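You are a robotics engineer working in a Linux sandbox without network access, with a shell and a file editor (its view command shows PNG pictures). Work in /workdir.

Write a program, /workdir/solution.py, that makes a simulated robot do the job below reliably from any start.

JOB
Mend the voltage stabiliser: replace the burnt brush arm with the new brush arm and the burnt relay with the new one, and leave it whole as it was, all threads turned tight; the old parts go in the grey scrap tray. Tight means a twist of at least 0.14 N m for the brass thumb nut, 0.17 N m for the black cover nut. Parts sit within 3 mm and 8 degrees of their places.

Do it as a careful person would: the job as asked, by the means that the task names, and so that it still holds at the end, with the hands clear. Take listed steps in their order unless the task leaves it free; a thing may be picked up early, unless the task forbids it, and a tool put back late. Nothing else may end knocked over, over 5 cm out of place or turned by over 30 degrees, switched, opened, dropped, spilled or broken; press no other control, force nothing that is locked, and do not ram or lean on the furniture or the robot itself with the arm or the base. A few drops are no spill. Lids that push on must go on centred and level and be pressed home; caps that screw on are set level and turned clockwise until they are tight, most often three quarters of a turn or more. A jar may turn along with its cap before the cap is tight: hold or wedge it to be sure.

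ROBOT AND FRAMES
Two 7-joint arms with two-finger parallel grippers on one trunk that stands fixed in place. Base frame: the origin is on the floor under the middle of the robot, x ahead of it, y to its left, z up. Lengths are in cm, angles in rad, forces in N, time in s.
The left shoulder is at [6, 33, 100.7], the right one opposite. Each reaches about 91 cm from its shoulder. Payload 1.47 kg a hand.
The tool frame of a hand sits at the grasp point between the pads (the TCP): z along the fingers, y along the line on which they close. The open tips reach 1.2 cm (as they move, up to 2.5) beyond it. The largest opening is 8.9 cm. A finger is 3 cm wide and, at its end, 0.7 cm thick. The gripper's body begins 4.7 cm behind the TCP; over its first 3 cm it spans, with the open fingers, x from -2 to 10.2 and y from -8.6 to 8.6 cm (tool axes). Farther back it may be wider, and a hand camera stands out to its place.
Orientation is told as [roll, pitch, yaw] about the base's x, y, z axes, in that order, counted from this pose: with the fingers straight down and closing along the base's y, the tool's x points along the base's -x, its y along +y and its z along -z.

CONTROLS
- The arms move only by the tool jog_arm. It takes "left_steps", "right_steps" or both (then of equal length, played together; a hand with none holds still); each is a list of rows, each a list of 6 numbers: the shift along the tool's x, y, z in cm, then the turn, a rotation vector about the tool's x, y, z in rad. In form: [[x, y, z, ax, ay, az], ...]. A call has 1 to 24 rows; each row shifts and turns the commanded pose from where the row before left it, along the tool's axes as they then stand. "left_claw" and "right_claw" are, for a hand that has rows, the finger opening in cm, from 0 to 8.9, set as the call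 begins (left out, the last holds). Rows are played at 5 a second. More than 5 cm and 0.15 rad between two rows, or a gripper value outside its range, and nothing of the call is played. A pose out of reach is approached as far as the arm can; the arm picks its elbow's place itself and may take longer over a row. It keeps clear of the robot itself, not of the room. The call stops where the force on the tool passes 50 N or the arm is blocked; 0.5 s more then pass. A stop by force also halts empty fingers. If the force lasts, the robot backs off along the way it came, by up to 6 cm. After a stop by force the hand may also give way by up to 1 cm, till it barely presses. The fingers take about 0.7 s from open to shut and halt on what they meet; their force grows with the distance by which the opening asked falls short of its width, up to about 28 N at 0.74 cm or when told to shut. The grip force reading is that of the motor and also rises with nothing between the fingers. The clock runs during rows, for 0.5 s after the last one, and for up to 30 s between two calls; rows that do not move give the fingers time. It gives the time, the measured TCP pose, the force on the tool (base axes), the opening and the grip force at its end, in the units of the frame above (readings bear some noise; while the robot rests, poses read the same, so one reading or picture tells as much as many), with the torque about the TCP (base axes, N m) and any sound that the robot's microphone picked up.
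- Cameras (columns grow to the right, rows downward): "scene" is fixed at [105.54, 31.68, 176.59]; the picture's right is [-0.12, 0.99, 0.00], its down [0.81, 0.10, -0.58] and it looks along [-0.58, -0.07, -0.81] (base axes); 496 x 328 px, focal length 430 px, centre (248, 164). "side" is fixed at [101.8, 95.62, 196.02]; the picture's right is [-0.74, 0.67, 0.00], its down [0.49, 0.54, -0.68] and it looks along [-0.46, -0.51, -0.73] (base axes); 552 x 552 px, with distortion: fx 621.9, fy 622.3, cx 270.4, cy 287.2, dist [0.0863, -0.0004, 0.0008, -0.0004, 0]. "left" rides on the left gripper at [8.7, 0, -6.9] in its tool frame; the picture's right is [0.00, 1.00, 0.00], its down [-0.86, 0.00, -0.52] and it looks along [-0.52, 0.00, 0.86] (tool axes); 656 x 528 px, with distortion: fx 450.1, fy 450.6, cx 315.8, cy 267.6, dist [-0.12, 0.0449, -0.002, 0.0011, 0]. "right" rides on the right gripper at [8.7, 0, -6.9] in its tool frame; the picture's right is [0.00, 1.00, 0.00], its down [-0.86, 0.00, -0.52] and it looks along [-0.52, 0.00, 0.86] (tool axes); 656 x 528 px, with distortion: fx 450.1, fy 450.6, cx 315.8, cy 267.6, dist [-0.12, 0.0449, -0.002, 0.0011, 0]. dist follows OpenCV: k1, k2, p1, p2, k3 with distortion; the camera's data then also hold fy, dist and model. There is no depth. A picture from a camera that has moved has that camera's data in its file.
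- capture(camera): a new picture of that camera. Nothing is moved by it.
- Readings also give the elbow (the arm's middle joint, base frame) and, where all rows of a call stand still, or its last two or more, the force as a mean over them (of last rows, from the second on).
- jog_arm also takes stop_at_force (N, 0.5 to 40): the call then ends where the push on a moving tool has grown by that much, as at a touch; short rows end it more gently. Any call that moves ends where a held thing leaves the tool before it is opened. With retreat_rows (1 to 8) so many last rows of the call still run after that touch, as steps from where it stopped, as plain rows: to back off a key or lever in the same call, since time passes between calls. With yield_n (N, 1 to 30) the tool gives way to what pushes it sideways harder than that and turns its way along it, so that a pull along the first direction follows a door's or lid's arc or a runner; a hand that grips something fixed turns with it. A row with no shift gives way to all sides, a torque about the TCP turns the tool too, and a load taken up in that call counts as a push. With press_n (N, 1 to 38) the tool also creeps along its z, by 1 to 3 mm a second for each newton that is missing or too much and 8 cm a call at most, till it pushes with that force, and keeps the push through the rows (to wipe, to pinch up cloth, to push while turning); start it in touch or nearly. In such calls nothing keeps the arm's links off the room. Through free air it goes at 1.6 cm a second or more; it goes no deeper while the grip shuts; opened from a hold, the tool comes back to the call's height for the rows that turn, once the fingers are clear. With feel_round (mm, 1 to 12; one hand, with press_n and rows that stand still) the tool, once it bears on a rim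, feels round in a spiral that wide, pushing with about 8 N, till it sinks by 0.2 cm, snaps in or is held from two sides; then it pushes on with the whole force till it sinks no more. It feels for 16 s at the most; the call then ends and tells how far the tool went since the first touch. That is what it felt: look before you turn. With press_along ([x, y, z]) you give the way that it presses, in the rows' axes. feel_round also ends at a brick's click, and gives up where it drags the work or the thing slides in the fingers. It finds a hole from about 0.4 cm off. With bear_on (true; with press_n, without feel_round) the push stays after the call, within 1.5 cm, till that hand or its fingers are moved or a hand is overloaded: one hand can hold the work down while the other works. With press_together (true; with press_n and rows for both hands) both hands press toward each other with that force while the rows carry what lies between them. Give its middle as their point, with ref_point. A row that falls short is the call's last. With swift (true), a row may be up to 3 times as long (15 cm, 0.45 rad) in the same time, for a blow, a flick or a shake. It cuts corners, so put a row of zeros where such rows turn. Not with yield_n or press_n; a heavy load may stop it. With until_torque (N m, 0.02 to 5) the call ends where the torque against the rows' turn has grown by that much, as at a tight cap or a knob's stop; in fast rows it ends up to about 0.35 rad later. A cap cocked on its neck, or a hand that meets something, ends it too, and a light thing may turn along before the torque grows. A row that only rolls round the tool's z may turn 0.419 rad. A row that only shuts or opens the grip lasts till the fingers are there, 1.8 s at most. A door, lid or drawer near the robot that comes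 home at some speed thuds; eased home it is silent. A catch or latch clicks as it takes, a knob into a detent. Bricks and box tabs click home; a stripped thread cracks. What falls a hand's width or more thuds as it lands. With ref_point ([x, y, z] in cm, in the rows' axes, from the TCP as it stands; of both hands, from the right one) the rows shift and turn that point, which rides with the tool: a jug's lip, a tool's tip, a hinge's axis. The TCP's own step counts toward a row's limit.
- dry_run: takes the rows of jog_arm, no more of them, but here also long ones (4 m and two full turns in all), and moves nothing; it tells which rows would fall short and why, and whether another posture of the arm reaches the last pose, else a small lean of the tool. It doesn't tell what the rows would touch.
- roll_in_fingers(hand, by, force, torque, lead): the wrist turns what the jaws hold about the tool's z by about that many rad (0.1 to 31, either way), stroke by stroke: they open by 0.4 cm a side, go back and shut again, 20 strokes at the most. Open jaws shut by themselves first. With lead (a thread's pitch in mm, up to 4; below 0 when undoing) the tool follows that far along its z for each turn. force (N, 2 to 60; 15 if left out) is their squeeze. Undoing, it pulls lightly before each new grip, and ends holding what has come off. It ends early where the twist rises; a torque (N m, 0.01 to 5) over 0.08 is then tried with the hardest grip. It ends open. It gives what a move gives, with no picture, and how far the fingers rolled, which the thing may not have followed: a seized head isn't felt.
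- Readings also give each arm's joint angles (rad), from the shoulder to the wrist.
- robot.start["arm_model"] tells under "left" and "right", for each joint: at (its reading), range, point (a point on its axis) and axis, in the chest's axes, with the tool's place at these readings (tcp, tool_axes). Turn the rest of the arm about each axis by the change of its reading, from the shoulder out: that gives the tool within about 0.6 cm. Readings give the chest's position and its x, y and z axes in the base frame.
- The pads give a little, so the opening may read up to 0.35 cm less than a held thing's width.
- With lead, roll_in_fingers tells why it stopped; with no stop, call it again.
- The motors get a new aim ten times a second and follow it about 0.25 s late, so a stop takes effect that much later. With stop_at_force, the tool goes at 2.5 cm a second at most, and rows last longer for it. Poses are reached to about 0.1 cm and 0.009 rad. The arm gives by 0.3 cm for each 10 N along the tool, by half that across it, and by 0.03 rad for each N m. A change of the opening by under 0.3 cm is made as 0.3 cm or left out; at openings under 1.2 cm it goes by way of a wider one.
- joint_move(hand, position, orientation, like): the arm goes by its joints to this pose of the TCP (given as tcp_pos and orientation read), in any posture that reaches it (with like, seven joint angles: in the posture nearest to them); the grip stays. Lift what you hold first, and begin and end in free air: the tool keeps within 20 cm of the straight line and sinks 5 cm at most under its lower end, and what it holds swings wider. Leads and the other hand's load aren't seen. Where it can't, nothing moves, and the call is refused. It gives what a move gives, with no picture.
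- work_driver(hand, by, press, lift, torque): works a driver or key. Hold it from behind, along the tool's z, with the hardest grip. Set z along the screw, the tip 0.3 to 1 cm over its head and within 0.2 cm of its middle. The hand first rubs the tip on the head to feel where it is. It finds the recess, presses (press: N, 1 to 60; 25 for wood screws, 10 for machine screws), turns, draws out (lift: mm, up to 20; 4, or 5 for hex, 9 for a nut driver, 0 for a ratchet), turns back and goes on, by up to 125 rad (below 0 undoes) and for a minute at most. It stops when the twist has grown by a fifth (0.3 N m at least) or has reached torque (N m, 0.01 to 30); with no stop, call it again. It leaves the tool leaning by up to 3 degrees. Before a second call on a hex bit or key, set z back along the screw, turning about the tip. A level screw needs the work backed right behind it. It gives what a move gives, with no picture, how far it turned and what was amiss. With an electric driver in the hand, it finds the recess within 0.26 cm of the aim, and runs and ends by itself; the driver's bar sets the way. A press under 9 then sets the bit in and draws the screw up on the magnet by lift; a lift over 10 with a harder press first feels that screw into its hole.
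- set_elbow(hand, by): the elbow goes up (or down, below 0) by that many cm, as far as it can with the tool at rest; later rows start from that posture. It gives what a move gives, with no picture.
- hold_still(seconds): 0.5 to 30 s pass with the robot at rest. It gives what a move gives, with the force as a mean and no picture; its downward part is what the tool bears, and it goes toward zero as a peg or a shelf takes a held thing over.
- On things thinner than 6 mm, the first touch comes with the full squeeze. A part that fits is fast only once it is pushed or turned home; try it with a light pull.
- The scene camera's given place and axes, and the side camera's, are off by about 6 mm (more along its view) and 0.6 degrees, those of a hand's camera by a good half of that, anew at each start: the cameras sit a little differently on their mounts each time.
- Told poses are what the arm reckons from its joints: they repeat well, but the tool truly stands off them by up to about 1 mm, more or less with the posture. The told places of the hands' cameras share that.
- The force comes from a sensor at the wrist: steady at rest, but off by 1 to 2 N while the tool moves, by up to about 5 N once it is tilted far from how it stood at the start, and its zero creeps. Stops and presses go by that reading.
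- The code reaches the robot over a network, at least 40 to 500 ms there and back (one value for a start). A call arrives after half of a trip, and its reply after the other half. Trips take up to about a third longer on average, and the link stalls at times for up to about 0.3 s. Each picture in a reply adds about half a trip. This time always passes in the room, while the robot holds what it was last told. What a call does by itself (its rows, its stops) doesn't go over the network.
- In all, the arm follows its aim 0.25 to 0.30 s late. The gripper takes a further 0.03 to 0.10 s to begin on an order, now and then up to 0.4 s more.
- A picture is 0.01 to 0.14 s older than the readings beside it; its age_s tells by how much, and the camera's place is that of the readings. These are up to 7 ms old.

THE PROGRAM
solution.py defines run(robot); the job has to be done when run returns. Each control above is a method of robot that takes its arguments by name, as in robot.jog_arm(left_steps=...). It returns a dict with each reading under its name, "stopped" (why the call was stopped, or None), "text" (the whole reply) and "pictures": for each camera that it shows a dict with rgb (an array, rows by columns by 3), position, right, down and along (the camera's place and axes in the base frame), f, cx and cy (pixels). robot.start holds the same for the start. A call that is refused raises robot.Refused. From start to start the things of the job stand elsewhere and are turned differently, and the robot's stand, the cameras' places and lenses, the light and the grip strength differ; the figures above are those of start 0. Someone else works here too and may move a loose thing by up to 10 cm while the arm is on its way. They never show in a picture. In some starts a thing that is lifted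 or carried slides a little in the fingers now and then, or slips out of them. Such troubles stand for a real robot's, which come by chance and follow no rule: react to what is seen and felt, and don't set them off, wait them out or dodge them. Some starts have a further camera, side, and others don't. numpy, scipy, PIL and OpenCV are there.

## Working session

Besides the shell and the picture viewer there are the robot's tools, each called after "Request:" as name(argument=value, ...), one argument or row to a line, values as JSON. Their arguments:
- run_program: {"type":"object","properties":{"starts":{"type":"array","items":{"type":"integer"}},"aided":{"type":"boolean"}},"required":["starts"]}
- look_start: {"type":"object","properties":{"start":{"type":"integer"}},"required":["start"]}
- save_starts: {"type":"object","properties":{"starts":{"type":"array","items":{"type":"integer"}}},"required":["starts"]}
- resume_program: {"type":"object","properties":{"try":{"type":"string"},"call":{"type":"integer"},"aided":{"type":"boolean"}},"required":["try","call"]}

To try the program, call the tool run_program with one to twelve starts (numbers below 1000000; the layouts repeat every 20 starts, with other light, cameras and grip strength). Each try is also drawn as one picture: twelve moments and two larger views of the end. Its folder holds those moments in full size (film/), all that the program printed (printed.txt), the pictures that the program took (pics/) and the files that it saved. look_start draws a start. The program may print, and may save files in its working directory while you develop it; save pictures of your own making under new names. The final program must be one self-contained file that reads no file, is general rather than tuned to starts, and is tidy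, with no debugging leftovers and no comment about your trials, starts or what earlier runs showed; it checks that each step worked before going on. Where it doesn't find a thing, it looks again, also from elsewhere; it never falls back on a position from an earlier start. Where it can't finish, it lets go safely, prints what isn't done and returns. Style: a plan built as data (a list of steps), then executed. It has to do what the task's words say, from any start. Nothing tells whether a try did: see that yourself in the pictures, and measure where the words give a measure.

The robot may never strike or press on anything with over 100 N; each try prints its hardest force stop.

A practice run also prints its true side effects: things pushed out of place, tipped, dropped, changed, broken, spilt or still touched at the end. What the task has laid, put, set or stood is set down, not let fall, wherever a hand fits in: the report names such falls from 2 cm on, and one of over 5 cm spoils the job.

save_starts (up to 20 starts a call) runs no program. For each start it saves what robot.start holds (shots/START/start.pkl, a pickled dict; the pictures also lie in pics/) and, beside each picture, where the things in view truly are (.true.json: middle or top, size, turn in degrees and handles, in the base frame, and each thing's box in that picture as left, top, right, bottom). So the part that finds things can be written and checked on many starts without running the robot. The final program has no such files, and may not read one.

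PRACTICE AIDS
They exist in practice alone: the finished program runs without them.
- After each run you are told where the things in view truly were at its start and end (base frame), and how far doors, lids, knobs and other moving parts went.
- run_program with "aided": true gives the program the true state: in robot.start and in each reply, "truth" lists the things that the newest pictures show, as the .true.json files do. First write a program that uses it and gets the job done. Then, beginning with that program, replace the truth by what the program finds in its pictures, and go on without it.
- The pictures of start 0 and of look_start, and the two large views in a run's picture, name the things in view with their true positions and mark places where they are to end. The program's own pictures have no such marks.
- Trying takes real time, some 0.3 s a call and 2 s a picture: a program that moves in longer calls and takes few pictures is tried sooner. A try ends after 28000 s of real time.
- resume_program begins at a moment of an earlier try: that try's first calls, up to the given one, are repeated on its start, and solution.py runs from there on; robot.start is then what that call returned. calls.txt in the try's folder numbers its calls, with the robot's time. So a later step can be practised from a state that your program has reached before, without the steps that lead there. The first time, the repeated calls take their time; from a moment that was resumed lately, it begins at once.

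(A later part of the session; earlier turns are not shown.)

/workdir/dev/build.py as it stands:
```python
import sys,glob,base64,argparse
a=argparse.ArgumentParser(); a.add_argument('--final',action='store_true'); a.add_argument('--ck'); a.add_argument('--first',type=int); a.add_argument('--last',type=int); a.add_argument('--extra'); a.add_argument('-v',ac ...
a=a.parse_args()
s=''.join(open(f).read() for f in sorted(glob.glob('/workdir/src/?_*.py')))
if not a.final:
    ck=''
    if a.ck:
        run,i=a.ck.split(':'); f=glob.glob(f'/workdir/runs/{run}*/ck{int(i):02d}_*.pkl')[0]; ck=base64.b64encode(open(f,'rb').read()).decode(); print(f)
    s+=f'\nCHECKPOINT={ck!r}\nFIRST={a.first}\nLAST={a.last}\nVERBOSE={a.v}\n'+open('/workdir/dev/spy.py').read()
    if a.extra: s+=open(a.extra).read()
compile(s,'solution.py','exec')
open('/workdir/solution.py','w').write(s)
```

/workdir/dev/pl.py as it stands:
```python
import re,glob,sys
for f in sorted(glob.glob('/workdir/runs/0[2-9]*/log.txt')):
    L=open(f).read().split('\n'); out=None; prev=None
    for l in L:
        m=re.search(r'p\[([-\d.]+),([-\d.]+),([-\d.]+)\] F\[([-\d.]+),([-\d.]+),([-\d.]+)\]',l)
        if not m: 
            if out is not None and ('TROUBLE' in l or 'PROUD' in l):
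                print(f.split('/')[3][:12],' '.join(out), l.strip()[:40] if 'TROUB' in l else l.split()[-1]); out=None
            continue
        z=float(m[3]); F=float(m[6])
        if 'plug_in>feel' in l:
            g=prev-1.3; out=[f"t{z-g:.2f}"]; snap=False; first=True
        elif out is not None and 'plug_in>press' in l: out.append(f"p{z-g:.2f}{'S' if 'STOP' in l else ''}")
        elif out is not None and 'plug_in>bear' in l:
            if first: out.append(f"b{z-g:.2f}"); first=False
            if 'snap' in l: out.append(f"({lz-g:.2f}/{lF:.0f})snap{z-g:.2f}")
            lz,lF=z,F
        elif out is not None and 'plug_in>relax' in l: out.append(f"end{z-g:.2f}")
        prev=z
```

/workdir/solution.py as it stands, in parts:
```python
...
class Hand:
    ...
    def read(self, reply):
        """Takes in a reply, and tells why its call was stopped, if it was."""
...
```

Request:
run_program(
  starts=[422,423,425,427,428,430,434,435,436,439],
  aided=true,
)

```text
start 422: the program ran to its end; ended at 633 s after 318 calls; force stops 0; side effects: vs nut1 on the floor; picture: runs/055_start422/film.png
truly, at the start (base frame, cm): voltage stabiliser middle [51.7, 10.1, 81.1], turned -20.0 degrees; new brush arm middle [50.2, -11.5, 77.6], turned -83.0 degrees; red steel cover middle [51.7, 10.1, 82.4], turned -20.0 degrees; new relay middle [56.1, -10.7, 78.9], turned -83.0 degrees; black cover nut middle [59.7, 11.5, 85.8], turned -20.0 degrees; black cover nut middle [43.8, 8.7, 85.8], turned -20.0 degrees; scrap top [56.7, -27.1, 76.4], turned -97.0 degrees; green spares tray middle [53.1, -11.0, 76.8], turned -83.0 degrees; grey scrap tray middle [56.7, -27.1, 77.4], turned -97.0 degrees
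truly, at the end (base frame, cm): voltage stabiliser middle [51.7, 10.1, 81.1], turned -20.0 degrees; new brush arm middle [50.2, -11.5, 77.6], turned -83.0 degrees; red steel cover middle [51.7, 10.1, 82.4], turned -20.0 degrees; new relay middle [56.1, -10.7, 78.9], turned -83.0 degrees; black cover nut middle [59.7, 11.5, 85.8], turned -20.0 degrees; black cover nut middle [49.7, -20.2, 0.8], turned 86.0 degrees; scrap top [56.7, -27.1, 76.4], turned -97.0 degrees
truly, parts that move: iron temperature wheel turns from -125 (shut) to 125 (open) degrees: 25 at the start, 25 to 25 on the way, 25 at the end; nipper handle turns from 0 (shut) to 30 (open) degrees: 29.8 at the start, 29.8 to 29.8 on the way, 29.8 at the end
drop first cover nut 105
T#107 the part slipped from the fingers
Trying again, because the part slipped from the fingers.
T#214 the fingers did not close on the first cover nut
Trying again, because the fingers did not close on the first cover nut.
T#232 the fingers did not close on the first cover nut
Trying again, because the fingers did not close on the first cover nut.
T#251 the fingers did not close on the first cover nut
Trying again, because the fingers did not close on the first cover nut.
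T#270 the fingers did not close on the first cover nut
Trying again, because the fingers did not close on the first cover nut.
T#285 the fingers did not close on the first cover nut
Trying again, because the fingers did not close on the first cover nut.
T#299 the fingers did not close on the first cover nut
Trying again, because the fingers did not close on the first cover nut.
T#313 the fingers did not close on the first cover nut
GAVE UP 4 ('take_off', 'first cover nut') the fingers did not close on the first cover nut
calls 318 time 633.1

start 423: the program ran to its end; ended at 1546 s after 845 calls; force stops 0; side effects: none; picture: runs/055_start423/film.png
truly, at the start (base frame, cm): voltage stabiliser middle [51.3, 30.6, 81.1], turned -104.0 degrees; new brush arm middle [51.3, -3.2, 77.6], turned -72.0 degrees; red steel cover middle [51.3, 30.6, 82.4], turned -104.0 degrees; new relay middle [57.0, -1.2, 78.9], turned -72.0 degrees; black cover nut middle [53.5, 22.9, 85.8], turned -104.0 degrees; black cover nut middle [49.1, 38.4, 85.8], turned -104.0 degrees; scrap top [59.5, -19.5, 76.4], turned -70.0 degrees
truly, at the end (base frame, cm): voltage stabiliser middle [51.2, 30.6, 81.1], turned -104.0 degrees; new brush arm middle [51.9, 31.6, 81.8], turned -104.0 degrees; red steel cover middle [51.2, 30.7, 82.4], turned -104.0 degrees; new relay middle [49.3, 26.1, 80.6], turned -104.0 degrees; black cover nut middle [53.4, 22.9, 85.8], turned -65.0 degrees; black cover nut middle [49.0, 38.4, 85.8], turned -62.0 degrees; burnt brush arm middle [60.3, -18.7, 77.0], turned 136.0 degrees; burnt relay middle [59.6, -22.3, 77.8], turned -82.0 degrees; scrap top [59.5, -19.5, 76.4], turned -70.0 degrees
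truly, parts that move: iron temperature wheel turns from -125 (shut) to 125 (open) degrees: 25 at the start, 25 to 25 on the way, 25 at the end; nipper handle turns from 0 (shut) to 30 (open) degrees: 29.8 at the start, 29.8 to 29.8 on the way, 29.8 at the end; tweezer leaf turns from 0 (shut) to 3 (open) degrees: 3.2 at the start, 3.2 to 3.2 on the way, 3.2 at the end
drop new arm 309
T#311 the part slipped from the fingers
Trying again, because the part slipped from the fingers.
drop brass nut 411
T#413 the part slipped from the fingers
Trying again, because the part slipped from the fingers.
drop burnt relay 546
T#548 the part slipped from the fingers
Trying again, because the part slipped from the fingers.
calls 845 time 1545.5

start 425: the program ran to its end; ended at 2088 s after 1028 calls; force stops 0; side effects: none; picture: runs/055_start425/film.png
truly, at the start (base frame, cm): voltage stabiliser middle [62.5, 21.3, 81.1], turned -94.0 degrees; new brush arm middle [62.2, -10.0, 77.6], turned -107.0 degrees; red steel cover middle [62.5, 21.3, 82.4], turned -94.0 degrees; new relay middle [68.0, -11.6, 78.9], turned -106.0 degrees; black cover nut middle [66.1, 14.1, 85.8], turned -94.0 degrees; black cover nut middle [59.0, 28.6, 85.8], turned -94.0 degrees; scrap top [65.3, -30.9, 76.4], turned -81.0 degrees; green spares tray middle [65.1, -10.7, 76.8], turned -106.0 degrees
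truly, at the end (base frame, cm): voltage stabiliser middle [62.4, 21.3, 81.1], turned -94.0 degrees; new brush arm middle [62.9, 22.3, 81.8], turned -94.0 degrees; red steel cover middle [62.4, 21.2, 82.4], turned -94.0 degrees; new relay middle [61.3, 16.6, 80.5], turned -94.0 degrees; black cover nut middle [65.9, 14.0, 85.8], turned 173.0 degrees; black cover nut middle [58.9, 28.6, 85.8], turned -96.0 degrees; burnt brush arm middle [67.7, -31.6, 77.2], turned 92.0 degrees; burnt relay middle [63.3, -28.3, 77.4], turned -137.0 degrees; scrap top [65.3, -30.9, 76.4], turned -81.0 degrees
truly, parts that move: nipper handle turns from 0 (shut) to 30 (open) degrees: 29.8 at the start, 29.8 to 29.8 on the way, 29.8 at the end; iron temperature wheel turns from -125 (shut) to 125 (open) degrees: 25 at the start, 25 to 25 on the way, 25 at the end; tweezer leaf turns from 0 (shut) to 3 (open) degrees: 3.2 at the start, 3.2 to 3.2 on the way, 3.2 at the end
drop cover 195
T#197 the part slipped from the fingers
Trying again, because the part slipped from the fingers.
T#297 the part slipped from the fingers
Trying again, because the part slipped from the fingers.
drop burnt arm 344
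T#346 the part slipped from the fingers
Trying again, because the part slipped from the fingers.
drop new arm 416
T#418 the part slipped from the fingers
Trying again, because the part slipped from the fingers.
T#589 the part slipped from the fingers
Trying again, because the part slipped from the fingers.
calls 1028 time 2087.4

start 427: the program ran to its end; ended at 1623 s after 848 calls; force stops 0; side effects: none; picture: runs/055_start427/film.png
truly, at the start (base frame, cm): voltage stabiliser middle [56.5, 15.9, 81.1], turned -91.0 degrees; new brush arm middle [58.5, -3.9, 77.6], turned -96.0 degrees; red steel cover middle [56.5, 15.9, 82.4], turned -91.0 degrees; new relay middle [64.5, -4.5, 78.9], turned -96.0 degrees; black cover nut middle [60.3, 8.8, 85.8], turned -91.0 degrees; black cover nut middle [52.6, 23.0, 85.8], turned -91.0 degrees; scrap top [49.1, -23.1, 76.4], turned -65.0 degrees; grey scrap tray middle [49.1, -23.1, 77.4], turned -65.0 degrees; green spares tray middle [61.5, -4.1, 76.8], turned -96.0 degrees; large screwdriver middle [86.0, 33.5, 77.1], turned -15.0 degrees; soldering iron cord middle [77.1, 28.5, 76.7]
truly, at the end (base frame, cm): voltage stabiliser middle [56.5, 15.9, 81.1], turned -91.0 degrees; new brush arm middle [56.9, 16.9, 81.8], turned -91.0 degrees; red steel cover middle [56.5, 15.9, 82.4], turned -91.0 degrees; new relay middle [55.6, 11.1, 80.6], turned -91.0 degrees; black cover nut middle [60.4, 8.8, 85.8], turned -167.0 degrees; black cover nut middle [52.6, 22.9, 85.8], turned -56.0 degrees; burnt brush arm middle [45.0, -20.7, 77.2], turned 0.0 degrees; burnt relay middle [49.4, -22.9, 77.4], turned -134.0 degrees; scrap top [49.1, -23.2, 76.4], turned -65.0 degrees
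truly, parts that move: iron temperature wheel turns from -125 (shut) to 125 (open) degrees: 25 at the start, 25 to 25 on the way, 25 at the end; nipper handle turns from 0 (shut) to 30 (open) degrees: 29.8 at the start, 29.8 to 29.8 on the way, 29.8 at the end; tweezer leaf turns from 0 (shut) to 3 (open) degrees: 3.2 at the start, 3.2 to 3.2 on the way, 3.2 at the end
drop brass nut 259
T#261 the part slipped from the fingers
Trying again, because the part slipped from the fingers.
drop burnt arm 308
T#310 the part slipped from the fingers
Trying again, because the part slipped from the fingers.
T#335 the fingers did not close on the burnt arm
Trying again, because the fingers did not close on the burnt arm.
T#340 there is no way to grip the burnt arm
drop brass nut 381
T#383 the part slipped from the fingers
Trying again, because the part slipped from the fingers.
T#466 the brass nut is no longer where it was
Trying again, because the brass nut is no longer where it was.
calls 848 time 1622.8

start 428: the program ran to its end; ended at 1528 s after 777 calls; force stops 0; side effects: none; picture: runs/055_start428/film.png
truly, at the start (base frame, cm): voltage stabiliser middle [44.4, 3.6, 81.1], turned -51.0 degrees; new brush arm middle [52.5, -14.9, 77.6], turned -96.0 degrees; red steel cover middle [44.4, 3.6, 82.4], turned -51.0 degrees; new relay middle [58.5, -15.5, 78.9], turned -96.0 degrees; black cover nut middle [51.9, 0.6, 85.8], turned -51.0 degrees; black cover nut middle [36.9, 6.5, 85.8], turned -51.0 degrees; scrap top [48.0, -32.7, 76.4], turned -111.0 degrees; green spares tray middle [55.5, -15.1, 76.8], turned -96.0 degrees; grey scrap tray middle [48.0, -32.7, 77.4], turned -111.0 degrees
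truly, at the end (base frame, cm): voltage stabiliser middle [44.4, 3.6, 81.1], turned -51.0 degrees; new brush arm middle [44.1, 4.6, 81.8], turned -52.0 degrees; red steel cover middle [44.3, 3.6, 82.4], turned -52.0 degrees; new relay middle [46.8, -0.7, 80.5], turned -50.0 degrees; black cover nut middle [51.9, 0.6, 85.8], turned -91.0 degrees; black cover nut middle [36.9, 6.5, 85.8], turned -13.0 degrees; burnt brush arm middle [48.3, -31.9, 77.0], turned -57.0 degrees; burnt relay middle [47.6, -35.7, 78.4], turned 122.0 degrees; scrap top [48.0, -32.8, 76.4], turned -111.0 degrees; grey scrap tray middle [48.0, -32.8, 77.4], turned -111.0 degrees
truly, parts that move: iron temperature wheel turns from -125 (shut) to 125 (open) degrees: 25 at the start, 25 to 25 on the way, 25 at the end; tweezer leaf turns from 0 (shut) to 3 (open) degrees: 3.2 at the start, 3.2 to 3.2 on the way, 3.2 at the end; nipper handle turns from 0 (shut) to 30 (open) degrees: 29.8 at the start, 29.8 to 29.8 on the way, 29.8 at the end
drop cover 191
T#193 the part slipped from the fingers
Trying again, because the part slipped from the fingers.
drop brass nut 369
T#371 the part slipped from the fingers
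Trying again, because the part slipped from the fingers.
drop cover 584
T#586 the part slipped from the fingers
Trying again, because the part slipped from the fingers.
calls 777 time 1528.0

start 430: the program ran to its end; ended at 1456 s after 838 calls; force stops 0; side effects: none; picture: runs/055_start430/film.png
truly, at the start (base frame, cm): voltage stabiliser middle [56.3, 23.2, 81.1], turned -112.0 degrees; new brush arm middle [60.7, 1.6, 77.6], turned -87.0 degrees; red steel cover middle [56.3, 23.2, 82.4], turned -112.0 degrees; new relay middle [66.7, 2.1, 78.9], turned -87.0 degrees; black cover nut middle [57.3, 15.2, 85.8], turned -112.0 degrees; black cover nut middle [55.2, 31.2, 85.8], turned -112.0 degrees; scrap top [59.9, -15.3, 76.4], turned -74.0 degrees
truly, at the end (base frame, cm): voltage stabiliser middle [56.2, 23.2, 81.1], turned -112.0 degrees; new brush arm middle [57.0, 24.0, 81.8], turned -112.0 degrees; red steel cover middle [56.2, 23.3, 82.4], turned -112.0 degrees; new relay middle [53.7, 19.0, 80.5], turned -112.0 degrees; black cover nut middle [57.3, 15.2, 85.8], turned 25.0 degrees; black cover nut middle [55.2, 31.2, 85.8], turned 129.0 degrees; burnt brush arm middle [58.1, -13.3, 77.0], turned 137.0 degrees; burnt relay middle [60.8, -16.2, 77.9], turned -133.0 degrees; scrap top [59.9, -15.3, 76.4], turned -74.0 degrees
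truly, parts that move: nipper handle turns from 0 (shut) to 30 (open) degrees: 29.8 at the start, 29.8 to 29.8 on the way, 29.8 at the end; tweezer leaf turns from 0 (shut) to 3 (open) degrees: 3.2 at the start, 3.2 to 3.2 on the way, 3.2 at the end
drop cover 192
T#194 the part slipped from the fingers
Trying again, because the part slipped from the fingers.
drop first cover nut 580
T#582 the part slipped from the fingers
Trying again, because the part slipped from the fingers.
T#719 the second cover nut is no longer where it was
Trying again, because the second cover nut is no longer where it was.
drop second cover nut 739
T#741 the part slipped from the fingers
Trying again, because the part slipped from the fingers.
calls 838 time 1455.9

start 434: the program ran to its end; ended at 1384 s after 708 calls; force stops 0; side effects: none; picture: runs/055_start434/film.png
truly, at the start (base frame, cm): voltage stabiliser middle [55.0, 25.0, 81.1], turned -78.0 degrees; new brush arm middle [48.9, -4.1, 77.6], turned -97.0 degrees; red steel cover middle [55.0, 25.0, 82.4], turned -78.0 degrees; new relay middle [54.9, -4.7, 78.9], turned -97.0 degrees; black cover nut middle [60.4, 19.0, 85.8], turned -78.0 degrees; black cover nut middle [49.6, 31.0, 85.8], turned -78.0 degrees; scrap top [49.3, -24.0, 76.4], turned -128.0 degrees; green spares tray middle [51.9, -4.3, 76.8], turned -97.0 degrees
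truly, at the end (base frame, cm): voltage stabiliser middle [54.8, 25.0, 81.1], turned -77.0 degrees; new brush arm middle [55.0, 26.1, 81.8], turned -77.0 degrees; red steel cover middle [51.0, 52.0, 81.6], turned -78.0 degrees; new relay middle [54.9, -4.7, 78.9], turned -97.0 degrees; brass thumb nut middle [54.6, 27.6, 83.3], turned -93.0 degrees; black cover nut middle [60.1, 8.0, 76.8], turned -101.0 degrees; black cover nut middle [43.7, 11.3, 76.8], turned -27.0 degrees; burnt brush arm middle [50.5, -22.3, 77.0], turned -53.0 degrees; burnt relay middle [52.5, 19.4, 79.2], turned -77.0 degrees; scrap top [49.3, -24.0, 76.4], turned -128.0 degrees
truly, parts that move: iron temperature wheel turns from -125 (shut) to 125 (open) degrees: 25 at the start, 25 to 25 on the way, 25 at the end; nipper handle turns from 0 (shut) to 30 (open) degrees: 29.8 at the start, 29.8 to 29.8 on the way, 29.8 at the end; tweezer leaf turns from 0 (shut) to 3 (open) degrees: 3.2 at the start, 3.2 to 3.2 on the way, 3.2 at the end
drop second cover nut 183
T#185 the part slipped from the fingers
Trying again, because the part slipped from the fingers.
drop burnt relay 477
T#479 the part slipped from the fingers
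Trying again, because the part slipped from the fingers.
T#587 the hand met something on its way down
Trying again, because the hand met something on its way down.
T#684 the hand met something on its way down
Trying again, because the hand met something on its way down.
T#688 there is no way to grip the burnt relay
Trying again, because there is no way to grip the burnt relay.
T#692 there is no way to grip the burnt relay
Trying again, because there is no way to grip the burnt relay.
T#696 there is no way to grip the burnt relay
Trying again, because there is no way to grip the burnt relay.
T#700 there is no way to grip the burnt relay
Trying again, because there is no way to grip the burnt relay.
T#704 there is no way to grip the burnt relay
GAVE UP 12 ('scrap', 'burnt relay') there is no way to grip the burnt relay
calls 708 time 1384.0

start 435: the program ran to its end; ended at 867 s after 494 calls; force stops 0; side effects: vs relay old was dropped, not set down; picture: runs/055_start435/film.png
truly, at the start (base frame, cm): voltage stabiliser middle [46.1, 20.1, 81.1], turned -95.0 degrees; new brush arm middle [57.8, 1.9, 77.6], turned -95.0 degrees; red steel cover middle [46.1, 20.1, 82.4], turned -95.0 degrees; new relay middle [63.8, 1.5, 78.9], turned -95.0 degrees; black cover nut middle [49.5, 12.7, 85.8], turned -95.0 degrees; black cover nut middle [42.8, 27.4, 85.8], turned -95.0 degrees; scrap top [54.4, -15.4, 76.4], turned -97.0 degrees; grey scrap tray middle [54.4, -15.4, 77.4], turned -97.0 degrees; green spares tray middle [60.8, 1.8, 76.8], turned -95.0 degrees
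truly, at the end (base frame, cm): voltage stabiliser middle [46.1, 20.1, 81.1], turned -95.0 degrees; new brush arm middle [46.7, 21.0, 81.8], turned -95.0 degrees; red steel cover middle [53.1, 46.0, 81.6], turned -95.0 degrees; new relay middle [63.8, 1.5, 78.9], turned -95.0 degrees; brass thumb nut middle [46.8, 22.6, 83.3], turned -27.0 degrees; black cover nut middle [60.0, 30.0, 76.8], turned -25.0 degrees; black cover nut middle [43.9, 2.0, 76.8], turned -106.0 degrees; burnt brush arm middle [54.0, -17.3, 77.0], turned -45.0 degrees; burnt relay middle [42.1, 18.4, 78.6], turned -79.0 degrees; scrap top [54.4, -15.4, 76.4], turned -97.0 degrees
truly, parts that move: bench outlet switch turns from -12 (shut) to 12 (open) degrees: -12 at the start, -12 to -12 on the way, -12 at the end; nipper handle turns from 0 (shut) to 30 (open) degrees: 29.8 at the start, 29.8 to 29.8 on the way, 29.8 at the end
drop burnt relay 429
T#431 the part slipped from the fingers
Trying again, because the part slipped from the fingers.
T#464 there is no way to grip the burnt relay
Trying again, because there is no way to grip the burnt relay.
T#470 there is no way to grip the burnt relay
Trying again, because there is no way to grip the burnt relay.
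T#474 there is no way to grip the burnt relay
Trying again, because there is no way to grip the burnt relay.
T#478 there is no way to grip the burnt relay
Trying again, because there is no way to grip the burnt relay.
T#482 there is no way to grip the burnt relay
Trying again, because there is no way to grip the burnt relay.
T#486 there is no way to grip the burnt relay
Trying again, because there is no way to grip the burnt relay.
T#490 there is no way to grip the burnt relay
GAVE UP 12 ('scrap', 'burnt relay') there is no way to grip the burnt relay
calls 494 time 866.9

start 436: the program ran to its end; ended at 2043 s after 957 calls; force stops 0; side effects: none; picture: runs/055_start436/film.png
truly, at the start (base frame, cm): voltage stabiliser middle [56.5, 20.0, 81.1], turned -113.0 degrees; new brush arm middle [58.2, 1.1, 77.6], turned -103.0 degrees; red steel cover middle [56.5, 20.0, 82.4], turned -113.0 degrees; new relay middle [64.0, -0.2, 78.9], turned -103.0 degrees; black cover nut middle [57.4, 12.0, 85.8], turned -113.0 degrees; black cover nut middle [55.6, 28.0, 85.8], turned -113.0 degrees; scrap top [50.6, -17.4, 76.4], turned -97.0 degrees; green spares tray middle [61.1, 0.5, 76.8], turned -103.0 degrees; grey scrap tray middle [50.6, -17.4, 77.4], turned -97.0 degrees
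truly, at the end (base frame, cm): voltage stabiliser middle [56.5, 20.0, 81.1], turned -113.0 degrees; new brush arm middle [58.2, 1.1, 77.6], turned -103.0 degrees; red steel cover middle [51.0, 47.1, 81.6], turned -85.0 degrees; new relay middle [64.0, -0.2, 78.9], turned -103.0 degrees; black cover nut middle [44.9, 30.1, 76.8], turned -69.0 degrees; black cover nut middle [45.1, 6.0, 76.8], turned -100.0 degrees; burnt brush arm middle [57.3, 20.8, 81.8], turned -114.0 degrees; burnt relay middle [53.8, 15.9, 80.6], turned -113.0 degrees; scrap top [50.6, -17.4, 76.4], turned -97.0 degrees
truly, parts that move: iron temperature wheel turns from -125 (shut) to 125 (open) degrees: 25 at the start, 25 to 25 on the way, 25 at the end; nipper handle turns from 0 (shut) to 30 (open) degrees: 29.8 at the start, 29.8 to 29.8 on the way, 29.8 at the end; tweezer leaf turns from 0 (shut) to 3 (open) degrees: 3.2 at the start, 3.2 to 3.2 on the way, 3.2 at the end; bench outlet switch turns from -12 (shut) to 12 (open) degrees: -12 at the start, -12 to -12 on the way, -12 at the end
drop first cover nut 101
T#103 the part slipped from the fingers
Trying again, because the part slipped from the fingers.
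T#127 the first cover nut is no longer where it was
Trying again, because the first cover nut is no longer where it was.
drop brass nut 294
T#296 the part slipped from the fingers
Trying again, because the part slipped from the fingers.
T#388 there is no way to grip the brass nut
Trying again, because there is no way to grip the brass nut.
T#481 there is no way to grip the brass nut
Trying again, because there is no way to grip the brass nut.
T#574 there is no way to grip the brass nut
Trying again, because there is no way to grip the brass nut.
T#667 there is no way to grip the brass nut
Trying again, because there is no way to grip the brass nut.
T#766 there is no way to grip the brass nut
Trying again, because there is no way to grip the brass nut.
T#859 there is no way to grip the brass nut
Trying again, because there is no way to grip the brass nut.
T#952 there is no way to grip the brass nut
GAVE UP 8 ('take_off', 'brass nut') there is no way to grip the brass nut
calls 957 time 2043.0

start 439: the program ran to its end; ended at 2022 s after 1077 calls; force stops 0; side effects: none; picture: runs/055_start439/film.png
truly, at the start (base frame, cm): voltage stabiliser middle [61.5, 31.2, 81.1], turned -82.0 degrees; new brush arm middle [58.2, -1.8, 77.6], turned -73.0 degrees; red steel cover middle [61.5, 31.2, 82.4], turned -82.0 degrees; new relay middle [63.9, 0.1, 78.9], turned -73.0 degrees; black cover nut middle [66.4, 24.8, 85.8], turned -82.0 degrees; black cover nut middle [56.6, 37.6, 85.8], turned -82.0 degrees; scrap top [63.5, -18.9, 76.4], turned -112.0 degrees
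truly, at the end (base frame, cm): voltage stabiliser middle [61.5, 31.2, 81.1], turned -83.0 degrees; new brush arm middle [61.8, 32.2, 81.8], turned -83.0 degrees; red steel cover middle [61.5, 31.1, 82.4], turned -82.0 degrees; new relay middle [61.3, 26.3, 80.5], turned -84.0 degrees; black cover nut middle [66.4, 24.7, 85.8], turned 180.0 degrees; black cover nut middle [56.6, 37.6, 85.8], turned -80.0 degrees; burnt brush arm middle [64.2, -17.1, 77.0], turned -42.0 degrees; burnt relay middle [61.0, -19.6, 77.4], turned -132.0 degrees; scrap top [63.5, -18.9, 76.4], turned -112.0 degrees
truly, parts that move: nipper handle turns from 0 (shut) to 30 (open) degrees: 29.8 at the start, 29.8 to 29.8 on the way, 29.8 at the end; iron temperature wheel turns from -125 (shut) to 125 (open) degrees: 25 at the start, 25 to 25 on the way, 25 at the end; tweezer leaf turns from 0 (shut) to 3 (open) degrees: 3.2 at the start, 3.2 to 3.2 on the way, 3.2 at the end
drop second cover nut 170
T#172 the part slipped from the fingers
Trying again, because the part slipped from the fingers.
T#292 the part slipped from the fingers
Trying again, because the part slipped from the fingers.
drop new arm 361
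T#363 the part slipped from the fingers
Trying again, because the part slipped from the fingers.
drop new relay 550
T#552 the part slipped from the fingers
Trying again, because the part slipped from the fingers.
T#644 the new relay is not to be seen
Trying again, because the new relay is not to be seen.
calls 1077 time 2021.9
```

```bash
cd /workdir; for r in 422 434 435 436; do echo "== $r"; grep -n -B3 -A12 "FORCED DROP" runs/055_start$r/log.txt | grep "FORCED\|TRUE\|travel\|feel" | cut -c1-210 | sed 's/ q3,5.*//; s/steps=//' | tail -9; done; python dev/pl.py | grep "^05[2-5]"
```

```text
== 422
166-  #105 t218.6 travel>move  1:[0,0,-1.19,0,0,0.0] -> l p[43.75,8.7,91.67] F[0.0,0.1,-0.3] Tz-0.01 w2.37
167:FORCED DROP first cover nut
168-  #106 t220.0 travel>move  2:[0,0,0,0,0,0.0] claw=2.97 -> l p[43.76,8.68,91.67] F[0.15,0.07,-0.41] Tz0.0 w2.96
169-  #107 t221.3 travel>move  2:[0,0,0,0,0,0.0] claw=0.0 -> l p[43.76,8.68,91.67] F[0.15,0.07,-0.42] Tz-0.01 w0.0
170-TROUBLE the part slipped from the fingers @ travel>move>arrive>follow>jog>read
174-  #110 t226.2 recover>feel  7:[0,0,-3.0,0,0,0.0] stop_at_force=15 -> l p[43.74,8.72,94.7] F[0.0,-0.4,-0.3] Tz-0.01 w3.41
175-  #111 t230.2 look_at>travel  16:[-0.02,0.03,-4.23,0,0,2.09] claw=7.0 -> l p[43.77,8.77,98.87] F[-0.1,-0.2,-0.4] Tz0.0 w6.99
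177-       TRUE black cover nut 49.7 -20.2 0.8 86.0 180
178-  #113 t234.5 look_at>travel  16:[0.12,0.03,-0.08,0,0,2.0] claw=7.0 -> l p[43.86,8.58,99.04] F[-0.2,-0.4,-0.3] Tz-0.01 w6.99
== 434
261-TROUBLE the part slipped from the fingers @ set_down>descend>feel>follow>jog>read
265-  #188 t357.4 recover>feel  7:[-0.01,0,-3.0,0,0,0.0] stop_at_force=15 -> l p[59.85,9.28,84.94] F[-0.2,-0.1,-0.2] Tz-0.01 w3.39
266-  #189 t359.5 look_at>travel  7:[-0.05,0.05,-14.03,0,0,0.0] claw=7.0 -> l p[59.78,9.26,98.98] F[-0.4,0.1,0.0] Tz-0.01 w7.01
268-       TRUE black cover nut 59.4 9.3 76.8 -105.0 0
269-  #191 t363.7 look_at>travel  16:[0.39,-0.34,0.01,0,0,1.99] claw=7.0 -> l p[60.32,8.88,98.97] F[-0.2,0.0,0.0] Tz0.0 w7.01
640:FORCED DROP burnt relay
647-  #482 t859.4 recover>feel  7:[0.01,0,-3.0,0,0,0.0] stop_at_force=15 -> l p[55.46,20.21,90.48] F[-0.9,-0.5,0.2] Tz0.02 w3.81
648-  #483 t861.7 stand_by>travel  7:[3.14,-13.65,-5.44,0,0,0.0] -> l p[55.49,34.2,95.92] F[-0.7,-0.5,0.2] Tz0.01 w3.81
652-  #487 t871.8 look_at>travel  7:[-1.57,13.94,-3.01,0,0,0.28] claw=7.0 -> l p[55.47,20.17,98.88] F[-0.8,-0.3,0.1] Tz0.01 w7.01
== 435
572-  #429 t735.2 stand_by>travel  2:[-0.39,-4.65,-1.22,0,0,0.0] -> l p[44.93,20.02,93.5] F[0.3,-0.9,-0.5] Tz0.0 w2.8
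573:FORCED DROP burnt relay
574-  #430 t736.4 stand_by>travel  2:[0,0,0,0,0,0.0] claw=3.4 -> l p[44.96,20.06,93.53] F[0.28,-0.95,-0.35] Tz-0.01 w3.39
575-  #431 t737.8 stand_by>travel  2:[0,0,0,0,0,0.0] claw=0.0 -> l p[44.92,20.05,93.55] F[0.33,-0.88,-0.26] Tz0.0 w0.0
576-TROUBLE the part slipped from the fingers @ stand_by>travel>arrive>follow>jog>read
580-  #434 t742.1 recover>feel  7:[0.01,0,-3.0,0,0,0.0] stop_at_force=15 -> l p[44.93,20.1,96.51] F[0.3,-0.3,-0.3] Tz0.0 w3.81
581-  #435 t744.3 stand_by>travel  7:[-1.17,-13.95,0.54,0,0,0.0] -> l p[44.92,34.08,96.01] F[0.3,-0.6,-0.5] Tz0.0 w3.81
585-  #439 t754.2 look_at>travel  7:[3.23,13.58,-2.95,0,0,0.36] claw=7.0 -> l p[45.0,20.06,98.88] F[0.0,-0.6,-0.6] Tz0.01 w7.0
== 436
402-  #294 t533.1 descend>travel  1:[0.31,-0.24,0.15,0,0,0.14] -> l p[57.58,22.23,87.7] F[0.0,0.0,-0.3] Tz0.0 w2.16
403:FORCED DROP brass nut
404-  #295 t534.4 descend>travel  2:[0,0,0,0,0,0.0] claw=2.76 -> l p[57.58,22.22,87.67] F[-0.01,0.07,-0.11] Tz-0.01 w2.76
405-  #296 t535.9 descend>travel  2:[0,0,0,0,0,0.0] claw=0.0 -> l p[57.58,22.22,87.67] F[-0.03,0.08,-0.03] Tz0.0 w0.0
406-TROUBLE the part slipped from the fingers @ descend>travel>arrive>follow>jog>read
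410-  #299 t540.4 recover>feel  7:[0,-0.01,-3.0,0,0,0.0] stop_at_force=15 -> l p[57.55,22.23,90.77] F[-0.1,0.4,-0.1] Tz-0.01 w3.29
411-  #300 t544.9 straighten>feel  19:[0,-0.03,-9.17,0,0,0.0] stop_at_force=15 -> l p[57.49,22.28,99.85] F[-0.2,0.1,-0.1] Tz-0.01 w3.29
413-  #302 t549.5 look_at>travel  3:[4.66,-0.02,3.0,0,0,0.0] claw=7.0 -> l p[57.52,22.21,98.92] F[0.0,0.0,-0.1] Tz0.0 w7.0
415-       TRUE brass thumb nut 53.3 23.3 77.8 -103.0 90
052_start406 t1.30 0.05
053_start406 t1.30 0.07
055_start423 t1.30 0.03
055_start425 t1.30 0.01
055_start427 t1.30 0.01
055_start428 t1.30 0.03
055_start430 t1.30 0.06
055_start439 t1.30 0.05
```

```bash
cd /workdir && awk 'length>120' src/*.py | head; python dev/build.py --final && wc -l solution.py && python -c "import ast;ast.parse(open('solution.py').read())" && grep -n -i -E "truth|debug|pickle|open\(|imwrite|\.save|trial|start [0-9]|run [0-9]" solution.py | head -20; ls runs | tail -5
```

```text
2269 solution.py
055_start430
055_start434
055_start435
055_start436
055_start439
```

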